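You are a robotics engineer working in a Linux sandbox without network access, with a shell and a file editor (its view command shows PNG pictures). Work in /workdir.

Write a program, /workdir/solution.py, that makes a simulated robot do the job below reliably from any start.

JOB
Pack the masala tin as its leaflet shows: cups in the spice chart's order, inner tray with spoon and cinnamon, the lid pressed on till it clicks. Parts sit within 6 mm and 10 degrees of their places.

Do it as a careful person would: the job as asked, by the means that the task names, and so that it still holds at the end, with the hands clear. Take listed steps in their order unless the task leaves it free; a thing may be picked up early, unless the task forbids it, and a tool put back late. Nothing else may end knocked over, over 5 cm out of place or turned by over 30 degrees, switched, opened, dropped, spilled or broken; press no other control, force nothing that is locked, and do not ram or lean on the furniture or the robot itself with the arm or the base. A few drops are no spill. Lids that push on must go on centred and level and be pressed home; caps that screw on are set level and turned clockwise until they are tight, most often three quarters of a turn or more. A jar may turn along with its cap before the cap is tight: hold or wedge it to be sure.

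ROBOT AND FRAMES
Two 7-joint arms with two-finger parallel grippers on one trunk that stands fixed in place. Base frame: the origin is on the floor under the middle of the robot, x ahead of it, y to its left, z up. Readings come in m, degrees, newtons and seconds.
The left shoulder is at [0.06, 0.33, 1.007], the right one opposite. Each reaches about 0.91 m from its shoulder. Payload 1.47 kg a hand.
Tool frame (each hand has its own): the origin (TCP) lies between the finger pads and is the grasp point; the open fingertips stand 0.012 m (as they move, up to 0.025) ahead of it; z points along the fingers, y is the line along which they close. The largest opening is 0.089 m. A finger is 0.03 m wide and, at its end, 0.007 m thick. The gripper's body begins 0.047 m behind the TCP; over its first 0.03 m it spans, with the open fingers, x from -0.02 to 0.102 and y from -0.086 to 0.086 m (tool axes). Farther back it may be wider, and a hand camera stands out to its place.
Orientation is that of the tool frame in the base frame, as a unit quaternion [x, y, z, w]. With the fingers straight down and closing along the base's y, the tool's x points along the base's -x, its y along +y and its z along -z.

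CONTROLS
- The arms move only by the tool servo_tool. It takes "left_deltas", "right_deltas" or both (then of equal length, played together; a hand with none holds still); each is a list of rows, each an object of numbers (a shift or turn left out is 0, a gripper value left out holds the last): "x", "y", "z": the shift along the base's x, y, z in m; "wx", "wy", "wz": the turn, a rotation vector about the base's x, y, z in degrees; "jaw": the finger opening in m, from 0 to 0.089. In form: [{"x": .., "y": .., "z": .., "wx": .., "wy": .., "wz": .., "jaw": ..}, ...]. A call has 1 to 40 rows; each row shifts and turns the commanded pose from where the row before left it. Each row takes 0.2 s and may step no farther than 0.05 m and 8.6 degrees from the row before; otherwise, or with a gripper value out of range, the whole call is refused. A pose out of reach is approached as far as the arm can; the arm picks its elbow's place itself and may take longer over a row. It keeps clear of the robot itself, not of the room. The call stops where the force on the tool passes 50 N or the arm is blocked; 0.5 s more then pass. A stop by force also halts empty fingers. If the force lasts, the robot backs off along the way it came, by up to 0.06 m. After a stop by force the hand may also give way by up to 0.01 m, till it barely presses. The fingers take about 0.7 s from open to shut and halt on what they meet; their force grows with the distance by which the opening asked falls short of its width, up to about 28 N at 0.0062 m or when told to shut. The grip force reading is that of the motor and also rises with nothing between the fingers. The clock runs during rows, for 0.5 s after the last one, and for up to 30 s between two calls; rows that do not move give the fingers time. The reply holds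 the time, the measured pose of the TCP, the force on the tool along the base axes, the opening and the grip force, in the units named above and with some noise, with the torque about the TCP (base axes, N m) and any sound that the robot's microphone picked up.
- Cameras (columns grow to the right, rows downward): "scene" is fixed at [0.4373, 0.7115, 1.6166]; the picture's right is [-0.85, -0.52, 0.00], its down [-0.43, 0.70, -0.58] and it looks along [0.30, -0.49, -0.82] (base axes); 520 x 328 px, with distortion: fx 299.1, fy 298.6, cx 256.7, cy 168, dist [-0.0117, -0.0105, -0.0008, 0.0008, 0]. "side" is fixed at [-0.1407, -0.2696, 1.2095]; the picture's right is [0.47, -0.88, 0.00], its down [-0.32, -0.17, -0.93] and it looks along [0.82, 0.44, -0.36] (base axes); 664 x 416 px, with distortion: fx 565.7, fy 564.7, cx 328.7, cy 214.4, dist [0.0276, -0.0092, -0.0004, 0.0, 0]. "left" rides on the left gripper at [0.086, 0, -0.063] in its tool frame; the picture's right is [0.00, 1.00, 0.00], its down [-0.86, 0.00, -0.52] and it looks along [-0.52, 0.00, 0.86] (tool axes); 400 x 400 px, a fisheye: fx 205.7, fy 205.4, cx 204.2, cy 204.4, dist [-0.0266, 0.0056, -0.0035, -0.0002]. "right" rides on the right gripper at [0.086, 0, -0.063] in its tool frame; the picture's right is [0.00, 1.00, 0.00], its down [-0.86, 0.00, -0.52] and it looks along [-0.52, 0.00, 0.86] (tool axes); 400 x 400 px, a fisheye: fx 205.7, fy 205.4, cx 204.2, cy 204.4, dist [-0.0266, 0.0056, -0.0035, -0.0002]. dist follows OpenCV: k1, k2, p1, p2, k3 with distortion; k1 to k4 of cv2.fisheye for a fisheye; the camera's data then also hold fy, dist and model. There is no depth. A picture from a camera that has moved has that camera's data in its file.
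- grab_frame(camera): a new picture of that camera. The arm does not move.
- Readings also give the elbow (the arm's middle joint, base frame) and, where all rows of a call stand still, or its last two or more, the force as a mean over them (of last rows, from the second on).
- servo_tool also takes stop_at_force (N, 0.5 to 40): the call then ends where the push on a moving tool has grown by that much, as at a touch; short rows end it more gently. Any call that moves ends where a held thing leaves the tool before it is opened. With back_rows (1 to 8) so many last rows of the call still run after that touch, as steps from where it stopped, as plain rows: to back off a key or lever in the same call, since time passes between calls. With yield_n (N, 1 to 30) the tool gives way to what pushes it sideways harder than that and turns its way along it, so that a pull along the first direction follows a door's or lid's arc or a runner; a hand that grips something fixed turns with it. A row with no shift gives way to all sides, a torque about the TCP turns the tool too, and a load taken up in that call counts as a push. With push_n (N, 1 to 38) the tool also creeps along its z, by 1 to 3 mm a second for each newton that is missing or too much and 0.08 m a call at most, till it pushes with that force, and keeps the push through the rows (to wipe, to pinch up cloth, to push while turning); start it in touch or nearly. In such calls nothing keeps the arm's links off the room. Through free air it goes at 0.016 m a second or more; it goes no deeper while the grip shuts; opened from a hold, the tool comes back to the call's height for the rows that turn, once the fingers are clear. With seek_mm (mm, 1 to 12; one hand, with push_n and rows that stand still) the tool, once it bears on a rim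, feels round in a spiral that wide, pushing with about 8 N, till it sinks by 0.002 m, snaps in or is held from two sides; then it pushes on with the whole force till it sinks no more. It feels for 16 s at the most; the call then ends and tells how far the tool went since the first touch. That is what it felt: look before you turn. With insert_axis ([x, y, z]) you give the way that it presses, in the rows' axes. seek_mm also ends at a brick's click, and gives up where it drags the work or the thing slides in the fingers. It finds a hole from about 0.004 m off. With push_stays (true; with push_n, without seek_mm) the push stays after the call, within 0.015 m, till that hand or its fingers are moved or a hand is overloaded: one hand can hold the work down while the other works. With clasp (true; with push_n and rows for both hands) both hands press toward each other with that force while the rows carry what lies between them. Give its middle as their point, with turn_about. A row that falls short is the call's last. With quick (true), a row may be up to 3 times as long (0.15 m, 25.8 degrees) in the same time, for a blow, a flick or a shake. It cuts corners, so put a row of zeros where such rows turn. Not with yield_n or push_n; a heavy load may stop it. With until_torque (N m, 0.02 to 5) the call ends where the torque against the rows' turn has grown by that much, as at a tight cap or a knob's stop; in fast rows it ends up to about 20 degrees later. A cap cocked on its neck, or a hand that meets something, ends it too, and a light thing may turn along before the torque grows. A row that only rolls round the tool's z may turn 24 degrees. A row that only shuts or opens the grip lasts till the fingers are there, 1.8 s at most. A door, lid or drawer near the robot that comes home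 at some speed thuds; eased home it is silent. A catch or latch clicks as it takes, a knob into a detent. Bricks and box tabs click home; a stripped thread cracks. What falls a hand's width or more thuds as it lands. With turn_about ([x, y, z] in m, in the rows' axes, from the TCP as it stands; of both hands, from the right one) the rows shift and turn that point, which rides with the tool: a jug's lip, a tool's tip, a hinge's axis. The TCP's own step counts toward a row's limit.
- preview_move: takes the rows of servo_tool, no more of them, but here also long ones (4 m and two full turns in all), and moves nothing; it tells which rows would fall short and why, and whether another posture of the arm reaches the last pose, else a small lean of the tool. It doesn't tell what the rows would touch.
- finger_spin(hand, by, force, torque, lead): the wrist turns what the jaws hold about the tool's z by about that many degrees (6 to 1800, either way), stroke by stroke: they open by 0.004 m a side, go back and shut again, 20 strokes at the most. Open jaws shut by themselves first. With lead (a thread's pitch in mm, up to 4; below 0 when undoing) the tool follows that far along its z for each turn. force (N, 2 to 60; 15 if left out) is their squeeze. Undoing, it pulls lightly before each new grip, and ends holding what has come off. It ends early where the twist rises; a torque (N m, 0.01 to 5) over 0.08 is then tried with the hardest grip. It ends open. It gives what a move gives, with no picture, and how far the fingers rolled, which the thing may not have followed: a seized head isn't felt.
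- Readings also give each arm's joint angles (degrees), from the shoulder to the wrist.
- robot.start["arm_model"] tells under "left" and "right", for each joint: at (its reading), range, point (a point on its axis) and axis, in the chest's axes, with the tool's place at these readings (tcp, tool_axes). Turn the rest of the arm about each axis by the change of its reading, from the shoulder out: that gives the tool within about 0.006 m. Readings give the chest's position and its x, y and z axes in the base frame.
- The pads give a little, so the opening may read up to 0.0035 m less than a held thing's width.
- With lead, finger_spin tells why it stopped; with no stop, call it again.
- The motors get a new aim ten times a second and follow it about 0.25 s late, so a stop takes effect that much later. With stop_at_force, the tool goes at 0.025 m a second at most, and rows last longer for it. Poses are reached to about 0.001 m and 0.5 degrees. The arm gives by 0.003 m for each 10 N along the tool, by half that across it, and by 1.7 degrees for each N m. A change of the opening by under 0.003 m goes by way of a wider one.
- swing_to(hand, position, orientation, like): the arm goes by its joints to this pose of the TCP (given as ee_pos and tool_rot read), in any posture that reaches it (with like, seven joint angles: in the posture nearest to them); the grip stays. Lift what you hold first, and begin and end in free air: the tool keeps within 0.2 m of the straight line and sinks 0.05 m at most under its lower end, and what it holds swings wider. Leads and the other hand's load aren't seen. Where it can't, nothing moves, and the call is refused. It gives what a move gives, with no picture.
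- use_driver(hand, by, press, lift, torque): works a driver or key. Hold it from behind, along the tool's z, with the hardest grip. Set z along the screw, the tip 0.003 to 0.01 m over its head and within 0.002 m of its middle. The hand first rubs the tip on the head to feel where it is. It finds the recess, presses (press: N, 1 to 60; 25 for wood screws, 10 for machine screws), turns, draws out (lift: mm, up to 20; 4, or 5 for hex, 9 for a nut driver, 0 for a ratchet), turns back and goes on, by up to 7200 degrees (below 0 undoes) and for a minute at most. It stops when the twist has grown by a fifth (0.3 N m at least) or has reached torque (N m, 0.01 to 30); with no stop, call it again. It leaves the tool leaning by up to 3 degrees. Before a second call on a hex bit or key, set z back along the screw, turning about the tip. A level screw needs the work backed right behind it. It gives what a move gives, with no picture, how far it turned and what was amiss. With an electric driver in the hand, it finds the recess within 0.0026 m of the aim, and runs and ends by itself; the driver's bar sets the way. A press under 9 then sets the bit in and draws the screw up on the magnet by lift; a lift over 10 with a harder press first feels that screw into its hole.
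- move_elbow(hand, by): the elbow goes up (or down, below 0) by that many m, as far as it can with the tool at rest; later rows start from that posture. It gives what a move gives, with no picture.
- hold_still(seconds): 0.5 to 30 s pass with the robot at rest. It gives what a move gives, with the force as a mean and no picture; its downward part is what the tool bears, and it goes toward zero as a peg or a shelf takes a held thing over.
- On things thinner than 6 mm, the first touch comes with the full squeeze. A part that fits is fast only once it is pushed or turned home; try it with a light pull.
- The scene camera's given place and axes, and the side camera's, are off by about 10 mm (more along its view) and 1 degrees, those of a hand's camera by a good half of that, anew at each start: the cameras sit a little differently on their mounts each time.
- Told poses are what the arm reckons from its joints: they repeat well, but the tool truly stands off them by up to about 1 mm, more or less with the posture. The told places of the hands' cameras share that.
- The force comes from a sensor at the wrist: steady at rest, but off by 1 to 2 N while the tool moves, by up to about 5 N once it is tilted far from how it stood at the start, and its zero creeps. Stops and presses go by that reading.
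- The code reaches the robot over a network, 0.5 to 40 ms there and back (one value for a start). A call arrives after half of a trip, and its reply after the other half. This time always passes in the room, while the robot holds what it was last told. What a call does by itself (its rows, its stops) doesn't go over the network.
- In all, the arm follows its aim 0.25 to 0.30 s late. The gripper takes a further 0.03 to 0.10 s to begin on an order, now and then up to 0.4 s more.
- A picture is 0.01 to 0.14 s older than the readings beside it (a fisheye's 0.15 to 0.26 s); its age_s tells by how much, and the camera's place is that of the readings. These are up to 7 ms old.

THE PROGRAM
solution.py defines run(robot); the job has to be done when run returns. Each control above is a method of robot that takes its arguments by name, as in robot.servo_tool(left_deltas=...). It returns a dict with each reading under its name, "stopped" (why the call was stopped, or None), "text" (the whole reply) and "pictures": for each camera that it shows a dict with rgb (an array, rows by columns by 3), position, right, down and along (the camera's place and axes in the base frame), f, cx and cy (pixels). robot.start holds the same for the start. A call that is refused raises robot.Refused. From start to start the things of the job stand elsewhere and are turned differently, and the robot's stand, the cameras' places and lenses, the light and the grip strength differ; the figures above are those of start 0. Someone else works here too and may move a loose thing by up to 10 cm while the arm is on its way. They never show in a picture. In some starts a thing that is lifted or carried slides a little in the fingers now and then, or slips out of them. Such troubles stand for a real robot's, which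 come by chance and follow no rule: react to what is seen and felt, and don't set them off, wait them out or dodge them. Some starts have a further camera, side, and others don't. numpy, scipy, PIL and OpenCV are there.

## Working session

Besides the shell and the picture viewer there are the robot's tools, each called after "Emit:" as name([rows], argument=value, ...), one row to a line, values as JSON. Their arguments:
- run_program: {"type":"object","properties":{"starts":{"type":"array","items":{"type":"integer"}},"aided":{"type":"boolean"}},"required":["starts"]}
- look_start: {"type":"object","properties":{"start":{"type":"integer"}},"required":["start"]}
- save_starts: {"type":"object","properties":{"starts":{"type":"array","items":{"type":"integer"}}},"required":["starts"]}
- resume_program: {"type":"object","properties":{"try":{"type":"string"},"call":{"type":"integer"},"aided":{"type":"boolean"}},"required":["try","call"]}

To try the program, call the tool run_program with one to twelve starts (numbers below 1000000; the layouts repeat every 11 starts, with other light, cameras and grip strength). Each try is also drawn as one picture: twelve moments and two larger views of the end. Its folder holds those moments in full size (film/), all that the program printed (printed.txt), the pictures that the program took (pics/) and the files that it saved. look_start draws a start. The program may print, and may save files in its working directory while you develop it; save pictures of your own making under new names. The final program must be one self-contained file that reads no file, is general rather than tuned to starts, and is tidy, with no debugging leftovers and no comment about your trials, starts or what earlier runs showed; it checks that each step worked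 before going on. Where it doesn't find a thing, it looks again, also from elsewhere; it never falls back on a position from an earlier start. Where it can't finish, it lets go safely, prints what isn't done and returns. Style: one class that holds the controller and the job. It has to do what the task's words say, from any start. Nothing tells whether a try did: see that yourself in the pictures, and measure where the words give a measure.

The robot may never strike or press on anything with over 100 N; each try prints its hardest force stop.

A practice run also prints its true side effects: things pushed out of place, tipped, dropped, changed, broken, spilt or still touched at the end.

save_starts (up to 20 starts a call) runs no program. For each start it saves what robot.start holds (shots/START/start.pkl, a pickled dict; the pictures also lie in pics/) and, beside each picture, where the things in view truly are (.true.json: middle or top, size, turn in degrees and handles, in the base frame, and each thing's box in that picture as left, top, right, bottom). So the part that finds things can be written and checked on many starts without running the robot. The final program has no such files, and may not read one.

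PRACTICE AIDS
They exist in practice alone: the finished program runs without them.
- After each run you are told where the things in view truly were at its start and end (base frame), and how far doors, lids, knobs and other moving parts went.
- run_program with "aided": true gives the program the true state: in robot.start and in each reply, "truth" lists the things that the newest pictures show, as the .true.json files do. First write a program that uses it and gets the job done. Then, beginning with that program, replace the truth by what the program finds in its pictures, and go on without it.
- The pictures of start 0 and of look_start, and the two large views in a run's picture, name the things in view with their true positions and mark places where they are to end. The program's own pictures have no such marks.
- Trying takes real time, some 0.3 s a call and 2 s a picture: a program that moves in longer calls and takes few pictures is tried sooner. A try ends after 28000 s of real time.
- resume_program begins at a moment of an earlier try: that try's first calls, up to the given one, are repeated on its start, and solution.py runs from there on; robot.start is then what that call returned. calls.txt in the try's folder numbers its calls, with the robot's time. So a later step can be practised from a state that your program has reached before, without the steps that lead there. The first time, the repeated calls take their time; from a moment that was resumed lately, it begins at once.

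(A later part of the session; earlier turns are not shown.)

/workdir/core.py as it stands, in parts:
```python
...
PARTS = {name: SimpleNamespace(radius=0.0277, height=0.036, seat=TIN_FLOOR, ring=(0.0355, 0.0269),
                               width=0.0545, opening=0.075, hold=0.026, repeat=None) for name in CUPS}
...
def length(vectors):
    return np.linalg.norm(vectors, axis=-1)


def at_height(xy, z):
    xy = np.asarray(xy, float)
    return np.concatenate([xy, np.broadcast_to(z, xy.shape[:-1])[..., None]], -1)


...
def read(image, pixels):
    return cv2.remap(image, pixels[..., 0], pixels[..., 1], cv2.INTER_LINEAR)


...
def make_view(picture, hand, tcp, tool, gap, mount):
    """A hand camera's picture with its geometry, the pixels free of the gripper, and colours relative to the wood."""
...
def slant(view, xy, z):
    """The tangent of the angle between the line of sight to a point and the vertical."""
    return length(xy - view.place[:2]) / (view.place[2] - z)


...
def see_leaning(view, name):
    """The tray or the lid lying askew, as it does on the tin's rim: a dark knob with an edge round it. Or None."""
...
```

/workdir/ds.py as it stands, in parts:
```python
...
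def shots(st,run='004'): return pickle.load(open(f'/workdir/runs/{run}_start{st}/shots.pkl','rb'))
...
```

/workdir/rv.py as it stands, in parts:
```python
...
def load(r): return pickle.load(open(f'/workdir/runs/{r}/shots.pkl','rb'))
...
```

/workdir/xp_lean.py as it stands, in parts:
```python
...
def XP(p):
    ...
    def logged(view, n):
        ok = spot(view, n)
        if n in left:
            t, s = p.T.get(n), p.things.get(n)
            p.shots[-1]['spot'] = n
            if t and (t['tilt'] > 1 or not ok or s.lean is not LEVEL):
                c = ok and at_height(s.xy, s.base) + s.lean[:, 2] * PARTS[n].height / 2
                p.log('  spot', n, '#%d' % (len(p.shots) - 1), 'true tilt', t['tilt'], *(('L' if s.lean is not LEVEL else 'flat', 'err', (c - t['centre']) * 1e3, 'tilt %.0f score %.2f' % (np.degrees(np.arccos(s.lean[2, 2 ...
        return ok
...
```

Emit:
run_program(starts=[0,2,5,6,8,9], aided=true)

```text
start 0: the program ran to its end; ended at 978 s after 466 calls; force stops 0; side effects: none; picture: runs/040_start0/film.png
truly, at the start (base frame, m): masala tin middle [0.706, 0.155, 0.771], turned -97.0 degrees; salt cup middle [0.578, -0.148, 0.758], turned -80.0 degrees; turmeric cup middle [0.582, 0.409, 0.758], turned -75.0 degrees; mustard seed cup middle [0.595, 0.323, 0.758], turned -72.0 degrees; chilli powder cup middle [0.613, -0.006, 0.758], turned -87.0 degrees; cardamom cup middle [0.558, 0.54, 0.758], turned -63.0 degrees; clove cup middle [0.573, -0.233, 0.758], turned -73.0 degrees; coriander seed cup middle [0.735, 0.549, 0.758], turned -84.0 degrees; inner tray middle [0.758, 0.388, 0.749], turned -97.0 degrees; spice spoon middle [0.73, -0.221, 0.745], turned -116.0 degrees; cinnamon stick middle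 [0.598, -0.315, 0.746], turned -114.0 degrees; masala tin lid middle [0.772, -0.073, 0.759], turned -91.0 degrees
truly, at the end (base frame, m): masala tin middle [0.708, 0.154, 0.771], turned -97.0 degrees; salt cup middle [0.708, 0.154, 0.762], turned -49.0 degrees; turmeric cup middle [0.766, 0.155, 0.762], turned -81.0 degrees; mustard seed cup middle [0.736, 0.205, 0.762], turned -13.0 degrees; chilli powder cup middle [0.678, 0.204, 0.762], turned -115.0 degrees; cardamom cup middle [0.649, 0.154, 0.762], turned -85.0 degrees; clove cup middle [0.678, 0.104, 0.762], turned 37.0 degrees; coriander seed cup middle [0.736, 0.105, 0.762], turned -166.0 degrees; inner tray middle [0.709, 0.154, 0.789], turned -89.0 degrees; spice spoon middle [0.709, 0.196, 0.788], turned -89.0 degrees; cinnamon stick middle [0.708, 0.112, 0.789], turned -89.0 degrees; masala tin lid middle [0.708, 0.154, 0.81], turned -30.0 degrees
Taking it up anew: laid on the rim.
Taking it up anew: laid on the rim.
Taking it up anew: laid on the rim.
Taking it up anew: laid on the rim.
Taking it up anew: laid on the rim.
Taking it up anew: the lid is not where it was.
Taking it up anew: the lid is not where it was.
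Taking it up anew: the lid is not where it was.
Taking it up anew: laid on the rim.
Taking it up anew: laid on the rim.
Taking it up anew: laid on the rim.
The tin is packed and its lid has clicked.

start 2: the program ran to its end; ended at 963 s after 476 calls; force stops 0; side effects: none; picture: runs/040_start2/film.png
truly, at the start (base frame, m): masala tin middle [0.754, 0.168, 0.771], turned -89.0 degrees; salt cup middle [0.65, -0.11, 0.758], turned -111.0 degrees; turmeric cup middle [0.581, 0.428, 0.758], turned -73.0 degrees; mustard seed cup middle [0.55, 0.339, 0.758], turned -79.0 degrees; chilli powder cup middle [0.598, 0.06, 0.758], turned -59.0 degrees; cardamom cup middle [0.602, 0.552, 0.758], turned -114.0 degrees; clove cup middle [0.565, -0.202, 0.758], turned -98.0 degrees; coriander seed cup middle [0.693, 0.519, 0.758], turned -80.0 degrees; inner tray middle [0.743, 0.362, 0.749], turned -90.0 degrees; spice spoon middle [0.655, -0.221, 0.745], turned -120.0 degrees; cinnamon stick middle [0.629, -0.303, 0.746], turned -83.0 degrees; masala tin lid middle [0.802, -0.074, 0.759], turned -86.0 degrees
truly, at the end (base frame, m): masala tin middle [0.755, 0.168, 0.771], turned -89.0 degrees; salt cup middle [0.754, 0.166, 0.762], turned -82.0 degrees; turmeric cup middle [0.813, 0.169, 0.762], turned -81.0 degrees; mustard seed cup middle [0.782, 0.22, 0.762], turned -14.0 degrees; chilli powder cup middle [0.727, 0.218, 0.762], turned -95.0 degrees; cardamom cup middle [0.698, 0.166, 0.762], turned -139.0 degrees; clove cup middle [0.726, 0.117, 0.762], turned 9.0 degrees; coriander seed cup middle [0.782, 0.119, 0.762], turned -159.0 degrees; inner tray middle [0.755, 0.17, 0.789], turned -89.0 degrees; spice spoon middle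 [0.755, 0.212, 0.788], turned -89.0 degrees; cinnamon stick middle [0.756, 0.128, 0.789], turned -89.0 degrees; masala tin lid middle [0.755, 0.168, 0.81], turned -27.0 degrees
Taking it up anew: the chilli slipped out of the fingers.
Taking it up anew: laid on the rim.
Taking it up anew: laid on the rim.
Taking it up anew: the fingers met something on the way to the tray.
Taking it up anew: laid on the rim.
Taking it up anew: laid on the rim.
Taking it up anew: laid on the rim.
Taking it up anew: laid on the rim.
Taking it up anew: laid on the rim.
Taking it up anew: laid on the rim.
The tin is packed and its lid has clicked.

start 5: the program ran to its end; ended at 917 s after 446 calls; force stops 0; side effects: none; picture: runs/040_start5/film.png
truly, at the start (base frame, m): masala tin middle [0.728, 0.147, 0.771], turned -81.0 degrees; salt cup middle [0.563, -0.144, 0.758], turned -102.0 degrees; turmeric cup middle [0.597, 0.422, 0.758], turned -90.0 degrees; mustard seed cup middle [0.567, 0.228, 0.758], turned -88.0 degrees; chilli powder cup middle [0.593, -0.065, 0.758], turned -89.0 degrees; cardamom cup middle [0.59, 0.556, 0.758], turned -65.0 degrees; clove cup middle [0.577, -0.232, 0.758], turned -89.0 degrees; coriander seed cup middle [0.766, 0.575, 0.758], turned -75.0 degrees; inner tray middle [0.771, 0.376, 0.749], turned -79.0 degrees; spice spoon middle [0.741, -0.218, 0.745], turned -93.0 degrees; cinnamon stick middle [0.688, -0.329, 0.746], turned -86.0 degrees; masala tin lid middle [0.747, -0.075, 0.759], turned -83.0 degrees
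truly, at the end (base frame, m): masala tin middle [0.729, 0.147, 0.771], turned -81.0 degrees; salt cup middle [0.73, 0.147, 0.762], turned -77.0 degrees; turmeric cup middle [0.787, 0.149, 0.762], turned -104.0 degrees; mustard seed cup middle [0.756, 0.199, 0.762], turned -15.0 degrees; chilli powder cup middle [0.699, 0.196, 0.762], turned -113.0 degrees; cardamom cup middle [0.671, 0.147, 0.762], turned -88.0 degrees; clove cup middle [0.7, 0.099, 0.762], turned 26.0 degrees; coriander seed cup middle [0.76, 0.097, 0.762], turned -157.0 degrees; inner tray middle [0.729, 0.149, 0.789], turned -89.0 degrees; spice spoon middle [0.728, 0.19, 0.788], turned -89.0 degrees; cinnamon stick middle [0.728, 0.107, 0.789], turned -87.0 degrees; masala tin lid middle [0.729, 0.147, 0.81], turned -50.0 degrees
Taking it up anew: laid on the rim.
Taking it up anew: laid on the rim.
Taking it up anew: the fingers met something on the way to the tray.
Taking it up anew: laid on the rim.
Taking it up anew: laid on the rim.
Taking it up anew: laid on the rim.
Taking it up anew: laid on the rim.
Taking it up anew: laid on the rim.
Taking it up anew: laid on the rim.
The tin is packed and its lid has clicked.

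start 6: the program ran to its end; ended at 984 s after 468 calls; force stops 0; side effects: none; picture: runs/040_start6/film.png
truly, at the start (base frame, m): masala tin middle [0.69, 0.134, 0.771], turned -73.0 degrees; salt cup middle [0.594, -0.125, 0.758], turned -105.0 degrees; turmeric cup middle [0.633, 0.415, 0.758], turned -100.0 degrees; mustard seed cup middle [0.555, 0.303, 0.758], turned -79.0 degrees; chilli powder cup middle [0.573, -0.04, 0.758], turned -81.0 degrees; cardamom cup middle [0.586, 0.555, 0.758], turned -64.0 degrees; clove cup middle [0.581, -0.249, 0.758], turned -61.0 degrees; coriander seed cup middle [0.691, 0.578, 0.758], turned -65.0 degrees; inner tray middle [0.774, 0.376, 0.749], turned -95.0 degrees; spice spoon middle [0.727, -0.233, 0.745], turned -102.0 degrees; cinnamon stick middle [0.703, -0.325, 0.746], turned -89.0 degrees; masala tin lid middle [0.775, -0.09, 0.759], turned -90.0 degrees
truly, at the end (base frame, m): masala tin middle [0.691, 0.132, 0.771], turned -73.0 degrees; salt cup middle [0.69, 0.131, 0.762], turned -85.0 degrees; turmeric cup middle [0.747, 0.131, 0.762], turned -107.0 degrees; mustard seed cup middle [0.719, 0.182, 0.762], turned -12.0 degrees; chilli powder cup middle [0.661, 0.182, 0.762], turned -105.0 degrees; cardamom cup middle [0.634, 0.132, 0.762], turned -81.0 degrees; clove cup middle [0.66, 0.082, 0.762], turned 55.0 degrees; coriander seed cup middle [0.719, 0.081, 0.762], turned -145.0 degrees; inner tray middle [0.689, 0.132, 0.789], turned -89.0 degrees; spice spoon middle [0.689, 0.174, 0.788], turned -89.0 degrees; cinnamon stick middle [0.688, 0.089, 0.789], turned -88.0 degrees; masala tin lid middle [0.691, 0.132, 0.81], turned -60.0 degrees
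Taking it up anew: the cardamom slipped out of the fingers.
Taking it up anew: laid on the rim.
Taking it up anew: laid on the rim.
Taking it up anew: laid on the rim.
Taking it up anew: the tray slipped out of the fingers.
Taking it up anew: laid on the rim.
Taking it up anew: the fingers met something on the way to the tray.
Taking it up anew: laid on the rim.
Taking it up anew: laid on the rim.
Taking it up anew: laid on the rim.
Taking it up anew: laid on the rim.
Taking it up anew: the lid lies otherwise than planned for.
The tin is packed and its lid has clicked.

start 8: the program ran to its end; ended at 952 s after 469 calls; force stops 0; side effects: none; picture: runs/040_start8/film.png
truly, at the start (base frame, m): masala tin middle [0.697, 0.125, 0.771], turned -96.0 degrees; salt cup middle [0.551, -0.108, 0.758], turned -96.0 degrees; turmeric cup middle [0.558, 0.412, 0.758], turned -105.0 degrees; mustard seed cup middle [0.598, 0.275, 0.758], turned -60.0 degrees; chilli powder cup middle [0.596, -0.022, 0.758], turned -87.0 degrees; cardamom cup middle [0.585, 0.52, 0.758], turned -89.0 degrees; clove cup middle [0.561, -0.188, 0.758], turned -80.0 degrees; coriander seed cup middle [0.705, 0.552, 0.758], turned -66.0 degrees; inner tray middle [0.78, 0.333, 0.749], turned -91.0 degrees; spice spoon middle [0.831, -0.236, 0.745], turned -54.0 degrees; cinnamon stick middle [0.689, -0.297, 0.746], turned -123.0 degrees; masala tin lid middle [0.74, -0.088, 0.759], turned -93.0 degrees
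truly, at the end (base frame, m): masala tin middle [0.771, 0.149, 0.771], turned -89.0 degrees; salt cup middle [0.77, 0.149, 0.762], turned -69.0 degrees; turmeric cup middle [0.829, 0.151, 0.762], turned -110.0 degrees; mustard seed cup middle [0.8, 0.2, 0.762], turned 4.0 degrees; chilli powder cup middle [0.742, 0.199, 0.762], turned -114.0 degrees; cardamom cup middle [0.712, 0.15, 0.762], turned -106.0 degrees; clove cup middle [0.742, 0.099, 0.762], turned 11.0 degrees; coriander seed cup middle [0.8, 0.101, 0.762], turned -138.0 degrees; inner tray middle [0.772, 0.148, 0.789], turned -90.0 degrees; spice spoon middle [0.773, 0.19, 0.788], turned -90.0 degrees; cinnamon stick middle [0.771, 0.106, 0.789], turned -90.0 degrees; masala tin lid middle [0.771, 0.149, 0.81], turned -48.0 degrees; masala leaflet middle [0.989, 0.341, 0.873], turned -88.0 degrees
Taking it up anew: the tin is not where it was.
Taking it up anew: the clove slipped out of the fingers.
Taking it up anew: laid on the rim.
Taking it up anew: laid on the rim.
Taking it up anew: the fingers met something on the way to the tray.
Taking it up anew: laid on the rim.
Taking it up anew: laid on the rim.
Taking it up anew: the spoon slipped out of the fingers.
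Taking it up anew: laid on the rim.
Taking it up anew: the lid slipped out of the fingers.
Taking it up anew: laid on the rim.
Taking it up anew: laid on the rim.
Taking it up anew: laid on the rim.
The tin is packed and its lid has clicked.

start 9: the program ran to its end; ended at 764 s after 380 calls; force stops 0; side effects: none; picture: runs/040_start9/film.png
truly, at the start (base frame, m): masala tin middle [0.732, 0.152, 0.771], turned -80.0 degrees; salt cup middle [0.592, -0.129, 0.758], turned -96.0 degrees; turmeric cup middle [0.588, 0.424, 0.758], turned -111.0 degrees; mustard seed cup middle [0.578, 0.282, 0.758], turned -96.0 degrees; chilli powder cup middle [0.573, -0.011, 0.758], turned -74.0 degrees; cardamom cup middle [0.579, 0.548, 0.758], turned -123.0 degrees; clove cup middle [0.621, -0.241, 0.758], turned -94.0 degrees; coriander seed cup middle [0.685, 0.52, 0.758], turned -72.0 degrees; inner tray middle [0.733, 0.359, 0.749], turned -90.0 degrees; spice spoon middle [0.752, -0.228, 0.745], turned -79.0 degrees; cinnamon stick middle [0.721, -0.296, 0.746], turned -85.0 degrees; masala tin lid middle [0.783, -0.085, 0.759], turned -96.0 degrees
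truly, at the end (base frame, m): masala tin middle [0.732, 0.152, 0.771], turned -80.0 degrees; salt cup middle [0.731, 0.151, 0.762], turned -71.0 degrees; turmeric cup middle [0.79, 0.151, 0.762], turned -119.0 degrees; mustard seed cup middle [0.761, 0.202, 0.762], turned -30.0 degrees; chilli powder cup middle [0.703, 0.202, 0.762], turned -99.0 degrees; cardamom cup middle [0.674, 0.152, 0.762], turned -143.0 degrees; clove cup middle [0.701, 0.102, 0.762], turned 22.0 degrees; coriander seed cup middle [0.76, 0.101, 0.762], turned -148.0 degrees; inner tray middle [0.732, 0.152, 0.789], turned -91.0 degrees; spice spoon middle [0.734, 0.193, 0.788], turned -91.0 degrees; cinnamon stick middle [0.731, 0.108, 0.789], turned -91.0 degrees; masala tin lid middle [0.732, 0.152, 0.81], turned -55.0 degrees
Taking it up anew: laid on the rim.
Taking it up anew: laid on the rim.
Taking it up anew: the cinnamon does not go in.
Taking it up anew: laid on the rim.
Taking it up anew: laid on the rim.
Taking it up anew: laid on the rim.
Taking it up anew: laid on the rim.
The tin is packed and its lid has clicked.
```

```bash
cd /workdir; for k in 0 2 5 6 8 9; do echo "== $k"; grep -E "LAY|  spot|!! the (fingers|lid|tray|cinn)" runs/040_start$k/log.txt | sed -E 's/^\[[0-9]+ t[0-9]+\] +//; s/true tilt/T/; s/ +/ /g; s/spot (tray|lid) //; s/score //' | tr '\n' '|' | sed 's/|LAY/\nLAY/g'; echo; done
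```

```text
== 0
LAY tray d 130 a 188
LAY tray d 46 a 84|#35 T 0 L err [-2.5 2.3 0.3] tilt 1 1.00|#36 T 0 L err [ 0.4 1.9 -1.7] tilt 4 0.97
LAY tray d 155 a 120|#38 T 23 L err [-1.4 -1.2 -0.7] tilt 20 1.00|#39 T 23 L err [ 0.4 0.4 -0.4] tilt 22 0.98
LAY tray d 88 a 172
LAY lid d 104 a 271|#54 T 24 NOT SEEN|#55 T 24 NOT SEEN|#56 T 24 NOT SEEN|#57 T 24 NOT SEEN|#58 T 24 NOT SEEN|#59 T 24 L err [-0.3 0.9 1.8] tilt 29 0.67|#60 T 24 NOT SEEN|!! the lid is not where it was|#61 T 24 NOT SEEN|#62 T 24 NOT SEEN|#63 T 24 NOT SEEN|#64 T 24 NOT SEEN|#65 T 24 NOT SEEN|#66 T 24 L err [-0.3 0.6 0.8] tilt 28 0.66|#67 T 24 NOT SEEN|!! the lid is not where it was|#68 T 24 NOT SEEN|#69 T 24 NOT SEEN|#70 T 24 NOT SEEN|#71 T 24 L err [0.7 2.3 1.5] tilt 24 0.61|#72 T 24 NOT SEEN|!! the lid is not where it was|#73 T 24 NOT SEEN|#74 T 24 NOT SEEN|#75 T 24 NOT SEEN|#76 T 24 NOT SEEN|#77 T 24 NOT SEEN|#78 T 24 L err [-0.4 0.6 0.7] tilt 28 0.69|#79 T 24 L err [-0.5 2.3 -1.6] tilt 26 0.63
LAY lid d 152 a 235|#81 T 22 L err [ 1.4 5. -1.8] tilt 19 0.66|#82 T 22 L err [ 0.8 2.8 -2.3] tilt 21 0.93
LAY lid d 101 a 201|#84 T 23 L err [-1.7 1.7 -3.4] tilt 23 0.79|#85 T 23 L err [ 1.1 1.7 -3.2] tilt 21 0.92
LAY lid d 120 a 228|#87 T 25 L err [ 0.3 3.9 -2.4] tilt 24 0.74|#88 T 25 L err [-1.1 0.2 -3. ] tilt 28 0.71|
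== 2
LAY tray d 107 a 122|#34 T 28 L err [ 0.6 -0.7 -1.3] tilt 26 0.91|#35 T 28 L err [ 2.2 -1.8 -1.7] tilt 24 0.97
LAY tray d 45 a 186|#37 T 0 L err [ 0.3 -1.2 1. ] tilt 2 1.00|#38 T 0 L err [ 2. -0.7 -0.7] tilt 4 0.98|!! the fingers met something on the way to the tray|#39 T 0 L err [-0.8 -1.3 1. ] tilt 2 1.00|#40 T 0 L err [ 2.1 -0.3 0.8] tilt 4 0.97
LAY tray d 163 a 93
LAY tray d 86 a 89|#44 T 0 L err [ 0.9 -1.3 1.2] tilt 1 0.95|#45 T 0 L err [ 2.6 -0.1 0.8] tilt 4 0.96
LAY lid d 160 a 223|#62 T 21 L err [ 1. 2. -3.2] tilt 19 0.89|#63 T 21 L err [ 2.8 3.8 -2.3] tilt 18 0.72
LAY lid d 137 a 198|#65 T 23 L err [ 2. 1.8 -4.1] tilt 20 0.93|#66 T 23 L err [ 1.3 0.1 -3.2] tilt 18 0.71
LAY lid d 25 a 169|#68 T 7 L err [-0.7 0.9 -0.9] tilt 8 0.94|#69 T 7 L err [ 1. 0.9 -4. ] tilt 4 0.73
LAY lid d 136 a 175|#71 T 23 L err [ 1.9 -0.5 -3.9] tilt 21 0.95|#72 T 23 L err [ 1.9 0.2 -4.9] tilt 20 0.84|
== 5
LAY tray d 98 a 166|#33 T 27 L err [ 1.6 -1. -1.3] tilt 22 0.63|#34 T 27 L err [ 0.6 -0.2 -1. ] tilt 24 0.93
LAY tray d 100 a 127|#36 T 26 L err [-0.7 -0.8 -0.6] tilt 25 0.91|#37 T 26 L err [ 0.8 -2.7 -1. ] tilt 24 0.96|!! the fingers met something on the way to the tray|#38 T 26 L err [ 0.8 -3.1 -1.8] tilt 22 0.98|#39 T 26 L err [ 0.3 -1.3 0.6] tilt 25 0.93
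LAY tray d 138 a 120|#41 T 27 L err [-0.8 -3.4 -1.6] tilt 23 0.98|#42 T 27 L err [ 0.4 -2.8 -1.3] tilt 25 0.96
LAY tray d 153 a 83|#44 T 23 L err [-2.1 -3.5 -1.5] tilt 19 0.95|#45 T 23 L err [ 0.6 -2.1 0. ] tilt 23 0.99
LAY lid d 75 a 228|#58 T 11 L err [-1.4 -0.7 -2. ] tilt 12 0.87|#59 T 11 L err [-2.3 -1.8 -3.5] tilt 11 0.74
LAY lid d 38 a 252|#61 T 8 NOT SEEN|#62 T 8 L err [-1.3 -0.2 -2.5] tilt 9 0.93|#63 T 8 L err [ 0.9 -0.2 -1.6] tilt 9 0.86
LAY lid d 28 a 215|#65 T 8 L err [-1.1 -1.7 -0.9] tilt 8 0.93|#66 T 8 L err [ 0.4 -0.5 -1.7] tilt 6 0.80
LAY lid d 134 a 167|#68 T 23 L err [-1.3 -2.8 -4.2] tilt 22 0.83|#69 T 23 L err [ 1. -2.6 -3.8] tilt 20 0.83|
== 6
LAY tray d 34 a 146|#35 T 0 L err [-0.2 -0.4 0.5] tilt 2 1.00|#36 T 0 L err [ 1.6 -1.2 -0.2] tilt 3 0.90
LAY tray d 108 a 128|#38 T 26 L err [ 0.8 -0.6 0.9] tilt 25 0.90|#39 T 26 L err [ 2. -1.6 0.2] tilt 22 0.98
LAY tray d 91 a 115|#41 T 27 L err [ 0.9 -1. -0.8] tilt 26 0.91|#42 T 27 L err [ 2.3 -1. -0.1] tilt 24 0.96|!! the tray slipped out of the fingers|#43 T 26 L err [ 0.7 -2.4 -2.1] tilt 22 0.95|#44 T 26 L err [ 1.6 -0.6 -1.4] tilt 24 0.95
LAY tray d 88 a 174|#46 T 0 L err [ 0.3 0.5 -0. ] tilt 3 0.98|#47 T 0 L err [ 0.4 -0.2 -7.4] tilt 8 0.80|!! the fingers met something on the way to the tray|#48 T 0 L err [-1.5 -0.1 -0.1] tilt 0 0.99|#49 T 0 L err [ 0.5 -0.3 -3.4] tilt 8 0.68
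LAY lid d 111 a 231|#62 T 24 L err [-0.5 1.5 -5.6] tilt 22 0.64|#63 T 24 L err [ 1.2 2.5 -3.2] tilt 23 0.73
LAY lid d 95 a 205|#65 T 23 L err [-1.3 0.5 -3.9] tilt 22 0.78|#66 T 23 L err [ 1.6 0.4 -3.4] tilt 19 0.79
LAY lid d 130 a 211|#68 T 24 L err [-1.2 0.9 -3.1] tilt 24 0.81|#69 T 24 L err [ 1.7 0.8 -4.4] tilt 22 0.79
LAY lid d 87 a 245|#71 T 24 NOT SEEN|#72 T 24 L err [ -1.8 3.5 -20.5] tilt 22 0.62|#73 T 24 L err [ 1. 3.4 -5.6] tilt 21 0.63|!! the lid lies otherwise than planned for|#74 T 24 L err [ 0.8 1.3 -4.9] tilt 23 0.63|
== 8
LAY tray d 141 a 178|#39 T 24 L err [ 2.5 -1. -1.2] tilt 20 0.95|#40 T 24 L err [ 2.2 -0.1 -1.5] tilt 20 0.94
LAY tray d 88 a 140|#42 T 0 L err [-1.1 0.3 -0.8] tilt 0 1.00|#43 T 0 L err [ 1.8 0.1 -7.7] tilt 8 0.69|!! the fingers met something on the way to the tray|#44 T 25 L err [ 3. -1.7 -0.7] tilt 21 0.83|#45 T 25 L err [ 2.8 -0.5 -0.5] tilt 22 0.97
LAY tray d 155 a 193|#47 T 22 L err [ 2.4 -0.1 -2.5] tilt 18 0.95|#48 T 22 L err [ 2.9 -0.1 -1.9] tilt 18 0.94
LAY tray d 23 a 110|#50 T 0 L err [-0.9 0.4 -0.7] tilt 1 1.00|#51 T 0 L err [ 1.1 0.6 -1. ] tilt 4 0.95
LAY lid d 84 a 166|#66 T 24 L err [-0.2 -0. -2.6] tilt 25 0.78|#67 T 24 L err [ 2.5 -0.2 -3.4] tilt 21 0.89|!! the lid slipped out of the fingers|#68 T 24 L err [ 2. 0.7 -4.5] tilt 21 0.83|#69 T 24 L err [-0.2 0.9 -3. ] tilt 23 0.86
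LAY lid d 84 a 181|#71 T 23 L err [-0.5 -0.2 -3.1] tilt 24 0.79|#72 T 23 L err [ 2.1 0.2 -3.1] tilt 22 0.83
LAY lid d 143 a 232|#74 T 22 L err [ 1. 2.5 -1.5] tilt 20 0.81|#75 T 22 L err [ 2.2 0.8 -2.2] tilt 22 0.94
LAY lid d 137 a 172|#77 T 23 L err [ 2.6 -1.2 -3.6] tilt 21 0.94|#78 T 23 L err [-0. 0.4 -3.4] tilt 23 0.86|
== 9
LAY tray d 82 a 153|#33 T 0 L err [-0.6 -0.9 -0.5] tilt 2 0.99|#34 T 0 L err [ 0. -0.7 0.6] tilt 1 0.91
LAY tray d 8 a 88|#36 T 8 flat err [ -1.2 -1. -11.5] tilt 0 0.54|!! the cinnamon does not go in
LAY lid d 104 a 170|#49 T 24 L err [-0.5 -0.4 -3.4] tilt 25 0.83|#50 T 24 L err [ 2. -0.8 -3.9] tilt 21 0.88
LAY lid d 88 a 166|#52 T 23 L err [-1.3 -1. -3.1] tilt 23 0.80|#53 T 23 L err [-1.1 -1. -3.5] tilt 23 0.86
LAY lid d 134 a 212|#55 T 23 L err [-1.1 0.6 -4. ] tilt 22 0.87|#56 T 23 L err [ 1.5 -0.3 -2.6] tilt 21 0.91
LAY lid d 86 a 243|#58 T 27 NOT SEEN|#59 T 27 L err [ 1.4 -0.1 -5.7] tilt 27 0.66|#60 T 27 L err [ 0.8 1.9 -2.6] tilt 26 0.69|
```

```bash
cd /workdir && grep -h "CHECK tray" runs/0[1-4]*/log.txt | grep -o " s[0-9.]* " | sort | uniq -c | awk '{printf "%s x%s; ",$2,$1}'; echo; grep -h -B4 "met something" runs/040_start{2,5}/log.txt | grep -E "PICK|stop" | cut -c1-190
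cat > ln3.py <<'E'
import pickle,glob,sys,numpy as np,multiprocessing as mp,os
os.environ['OMP_NUM_THREADS']='1'
src=open('core.py').read()
exec(src); cv2.setNumThreads(1)
if len(sys.argv)>1: exec(open(sys.argv[1]).read())
RAW=True
D=[(f.split('/')[1][4:],i,s) for f in sorted(glob.glob('runs/040_*/shots.pkl')) for i,s in enumerate(pickle.load(open(f,'rb'))) if s.get('spot')]
def one(k):
    r,i,s=D[k]; n=s['spot']; v=make_view(*s['shot'],s['mount']); t=s['T'][n]; out=[]
    for x in see_leaning(v,n):
        e=(at_height(x.xy,x.base)+x.lean[:,2]*PARTS[n].height/2-t['centre'])*1e3
        out.append((x.fit.score,x.fit.knob,x.fit.seen,slant(v,x.xy,x.base),*e,np.degrees(np.arccos(x.lean[2,2]))-t['tilt']))
    return r,i,n,t['tilt'],t['centre'][2],slant(v,np.array(t['centre'][:2]),t['centre'][2]),np.array(out).reshape(-1,8)
if __name__=='__main__':
    R=mp.Pool(os.cpu_count()).map(one,range(len(D))); pickle.dump(R,open('ln3.pkl','wb'))
    for n in ('tray','lid'):
        good=[];bad=[];miss=[]
        for r,i,m,tilt,z,sl,o in R:
            if m!=n: continue
            o=o[(o[:,2]>0.7)&(o[:,3]<0.8)]; ok=length(o[:,4:7])<7
            if (~ok).any(): j=np.argmax(o[~ok,0]); bad.append((round(o[~ok][j,0],2),round(o[~ok][j,1],2),int(length(o[~ok][j,4:7])),int(ok.any() and o[ok,0].max()>o[~ok][j,0])))
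            if sl<0.6 and z>0.765:
                if ok.any(): good.append(o[ok][np.argmax(o[ok,0])])
                else: miss.append((r,i))
        g=np.array(good); np.set_printoptions(precision=2,suppress=True,linewidth=200)
        print(n,len(g),'score pct',np.percentile(g[:,0],[0,5,25,50]),'knob',np.percentile(g[:,1],[0,5,25,50]),'err mean',g[:,4:].mean(0),'sd',g[:,4:].std(0),'miss',miss)
        print('   wrong & best (score,knob,err)',[tuple(map(float,b[:3])) for b in sorted(bad,reverse=True) if not b[3]][:8])
E
nproc; time python ln3.py
```

```text
s0.89 x1; s0.92 x3; s0.93 x2; s0.94 x3; s0.95 x7; s0.96 x5; s0.97 x7; s0.98 x3; 
[198 t394] PICK tray left yaw 2 tilt 0 room 1000  [0.709, 0.163]
[202 t401]   stop row 14 (left hand): F was asked; the commanded pose now lies /14  [0.7143, 0.1624, 0.8359] [-0.1, 0.0, 2.3] gap 0.0363 
[194 t391] PICK tray left yaw 3 tilt 0 room 27  [0.629, 0.248]
[198 t399]   stop row 19 (left hand): F was asked; the commanded pose now lies /20  [0.6222, 0.257, 0.8073] [-0.3, -0.2, 1.5] gap 0.0363 
2
tray 42 score pct [0.63 0.83 0.95 0.96] knob [0.55 0.6  0.82 0.92] err mean [ 0.71 -0.84 -0.66 -0.73] sd [1.41 1.19 1.05 3.1 ] miss [('start8', 43)]
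   wrong & best (score,knob,err) [(1.0, 1.0, 10.0), (0.83, 0.32, 443.0), (0.8, 0.72, 7.0), (0.73, 0.91, 7.0), (0.69, 0.59, 7.0), (0.41, 0.64, 575.0), (0.4, 0.85, 382.0), (0.38, 0.92, 552.0)]
lid 66 score pct [0.38 0.41 0.64 0.78] knob [0.06 0.13 0.56 0.69] err mean [ 0.63  0.91 -2.44 -1.01] sd [1.42 1.84 1.92 3.8 ] miss [('start0', 54), ('start0', 56), ('start0', 61), ('start0', 63), ('start0', 68), ('start0', 70), ('start0', 72), ('start0', 73), ('start6', 72)]
   wrong & best (score,knob,err) [(0.63, 0.21, 104.0), (0.63, 0.19, 127.0), (0.62, 0.67, 20.0), (0.61, 0.27, 121.0), (0.59, 0.45, 114.0), (0.58, 0.47, 113.0), (0.58, 0.43, 114.0), (0.57, 0.48, 111.0)]
real	2m45.584s
user	4m55.313s
sys	0m25.772s
```

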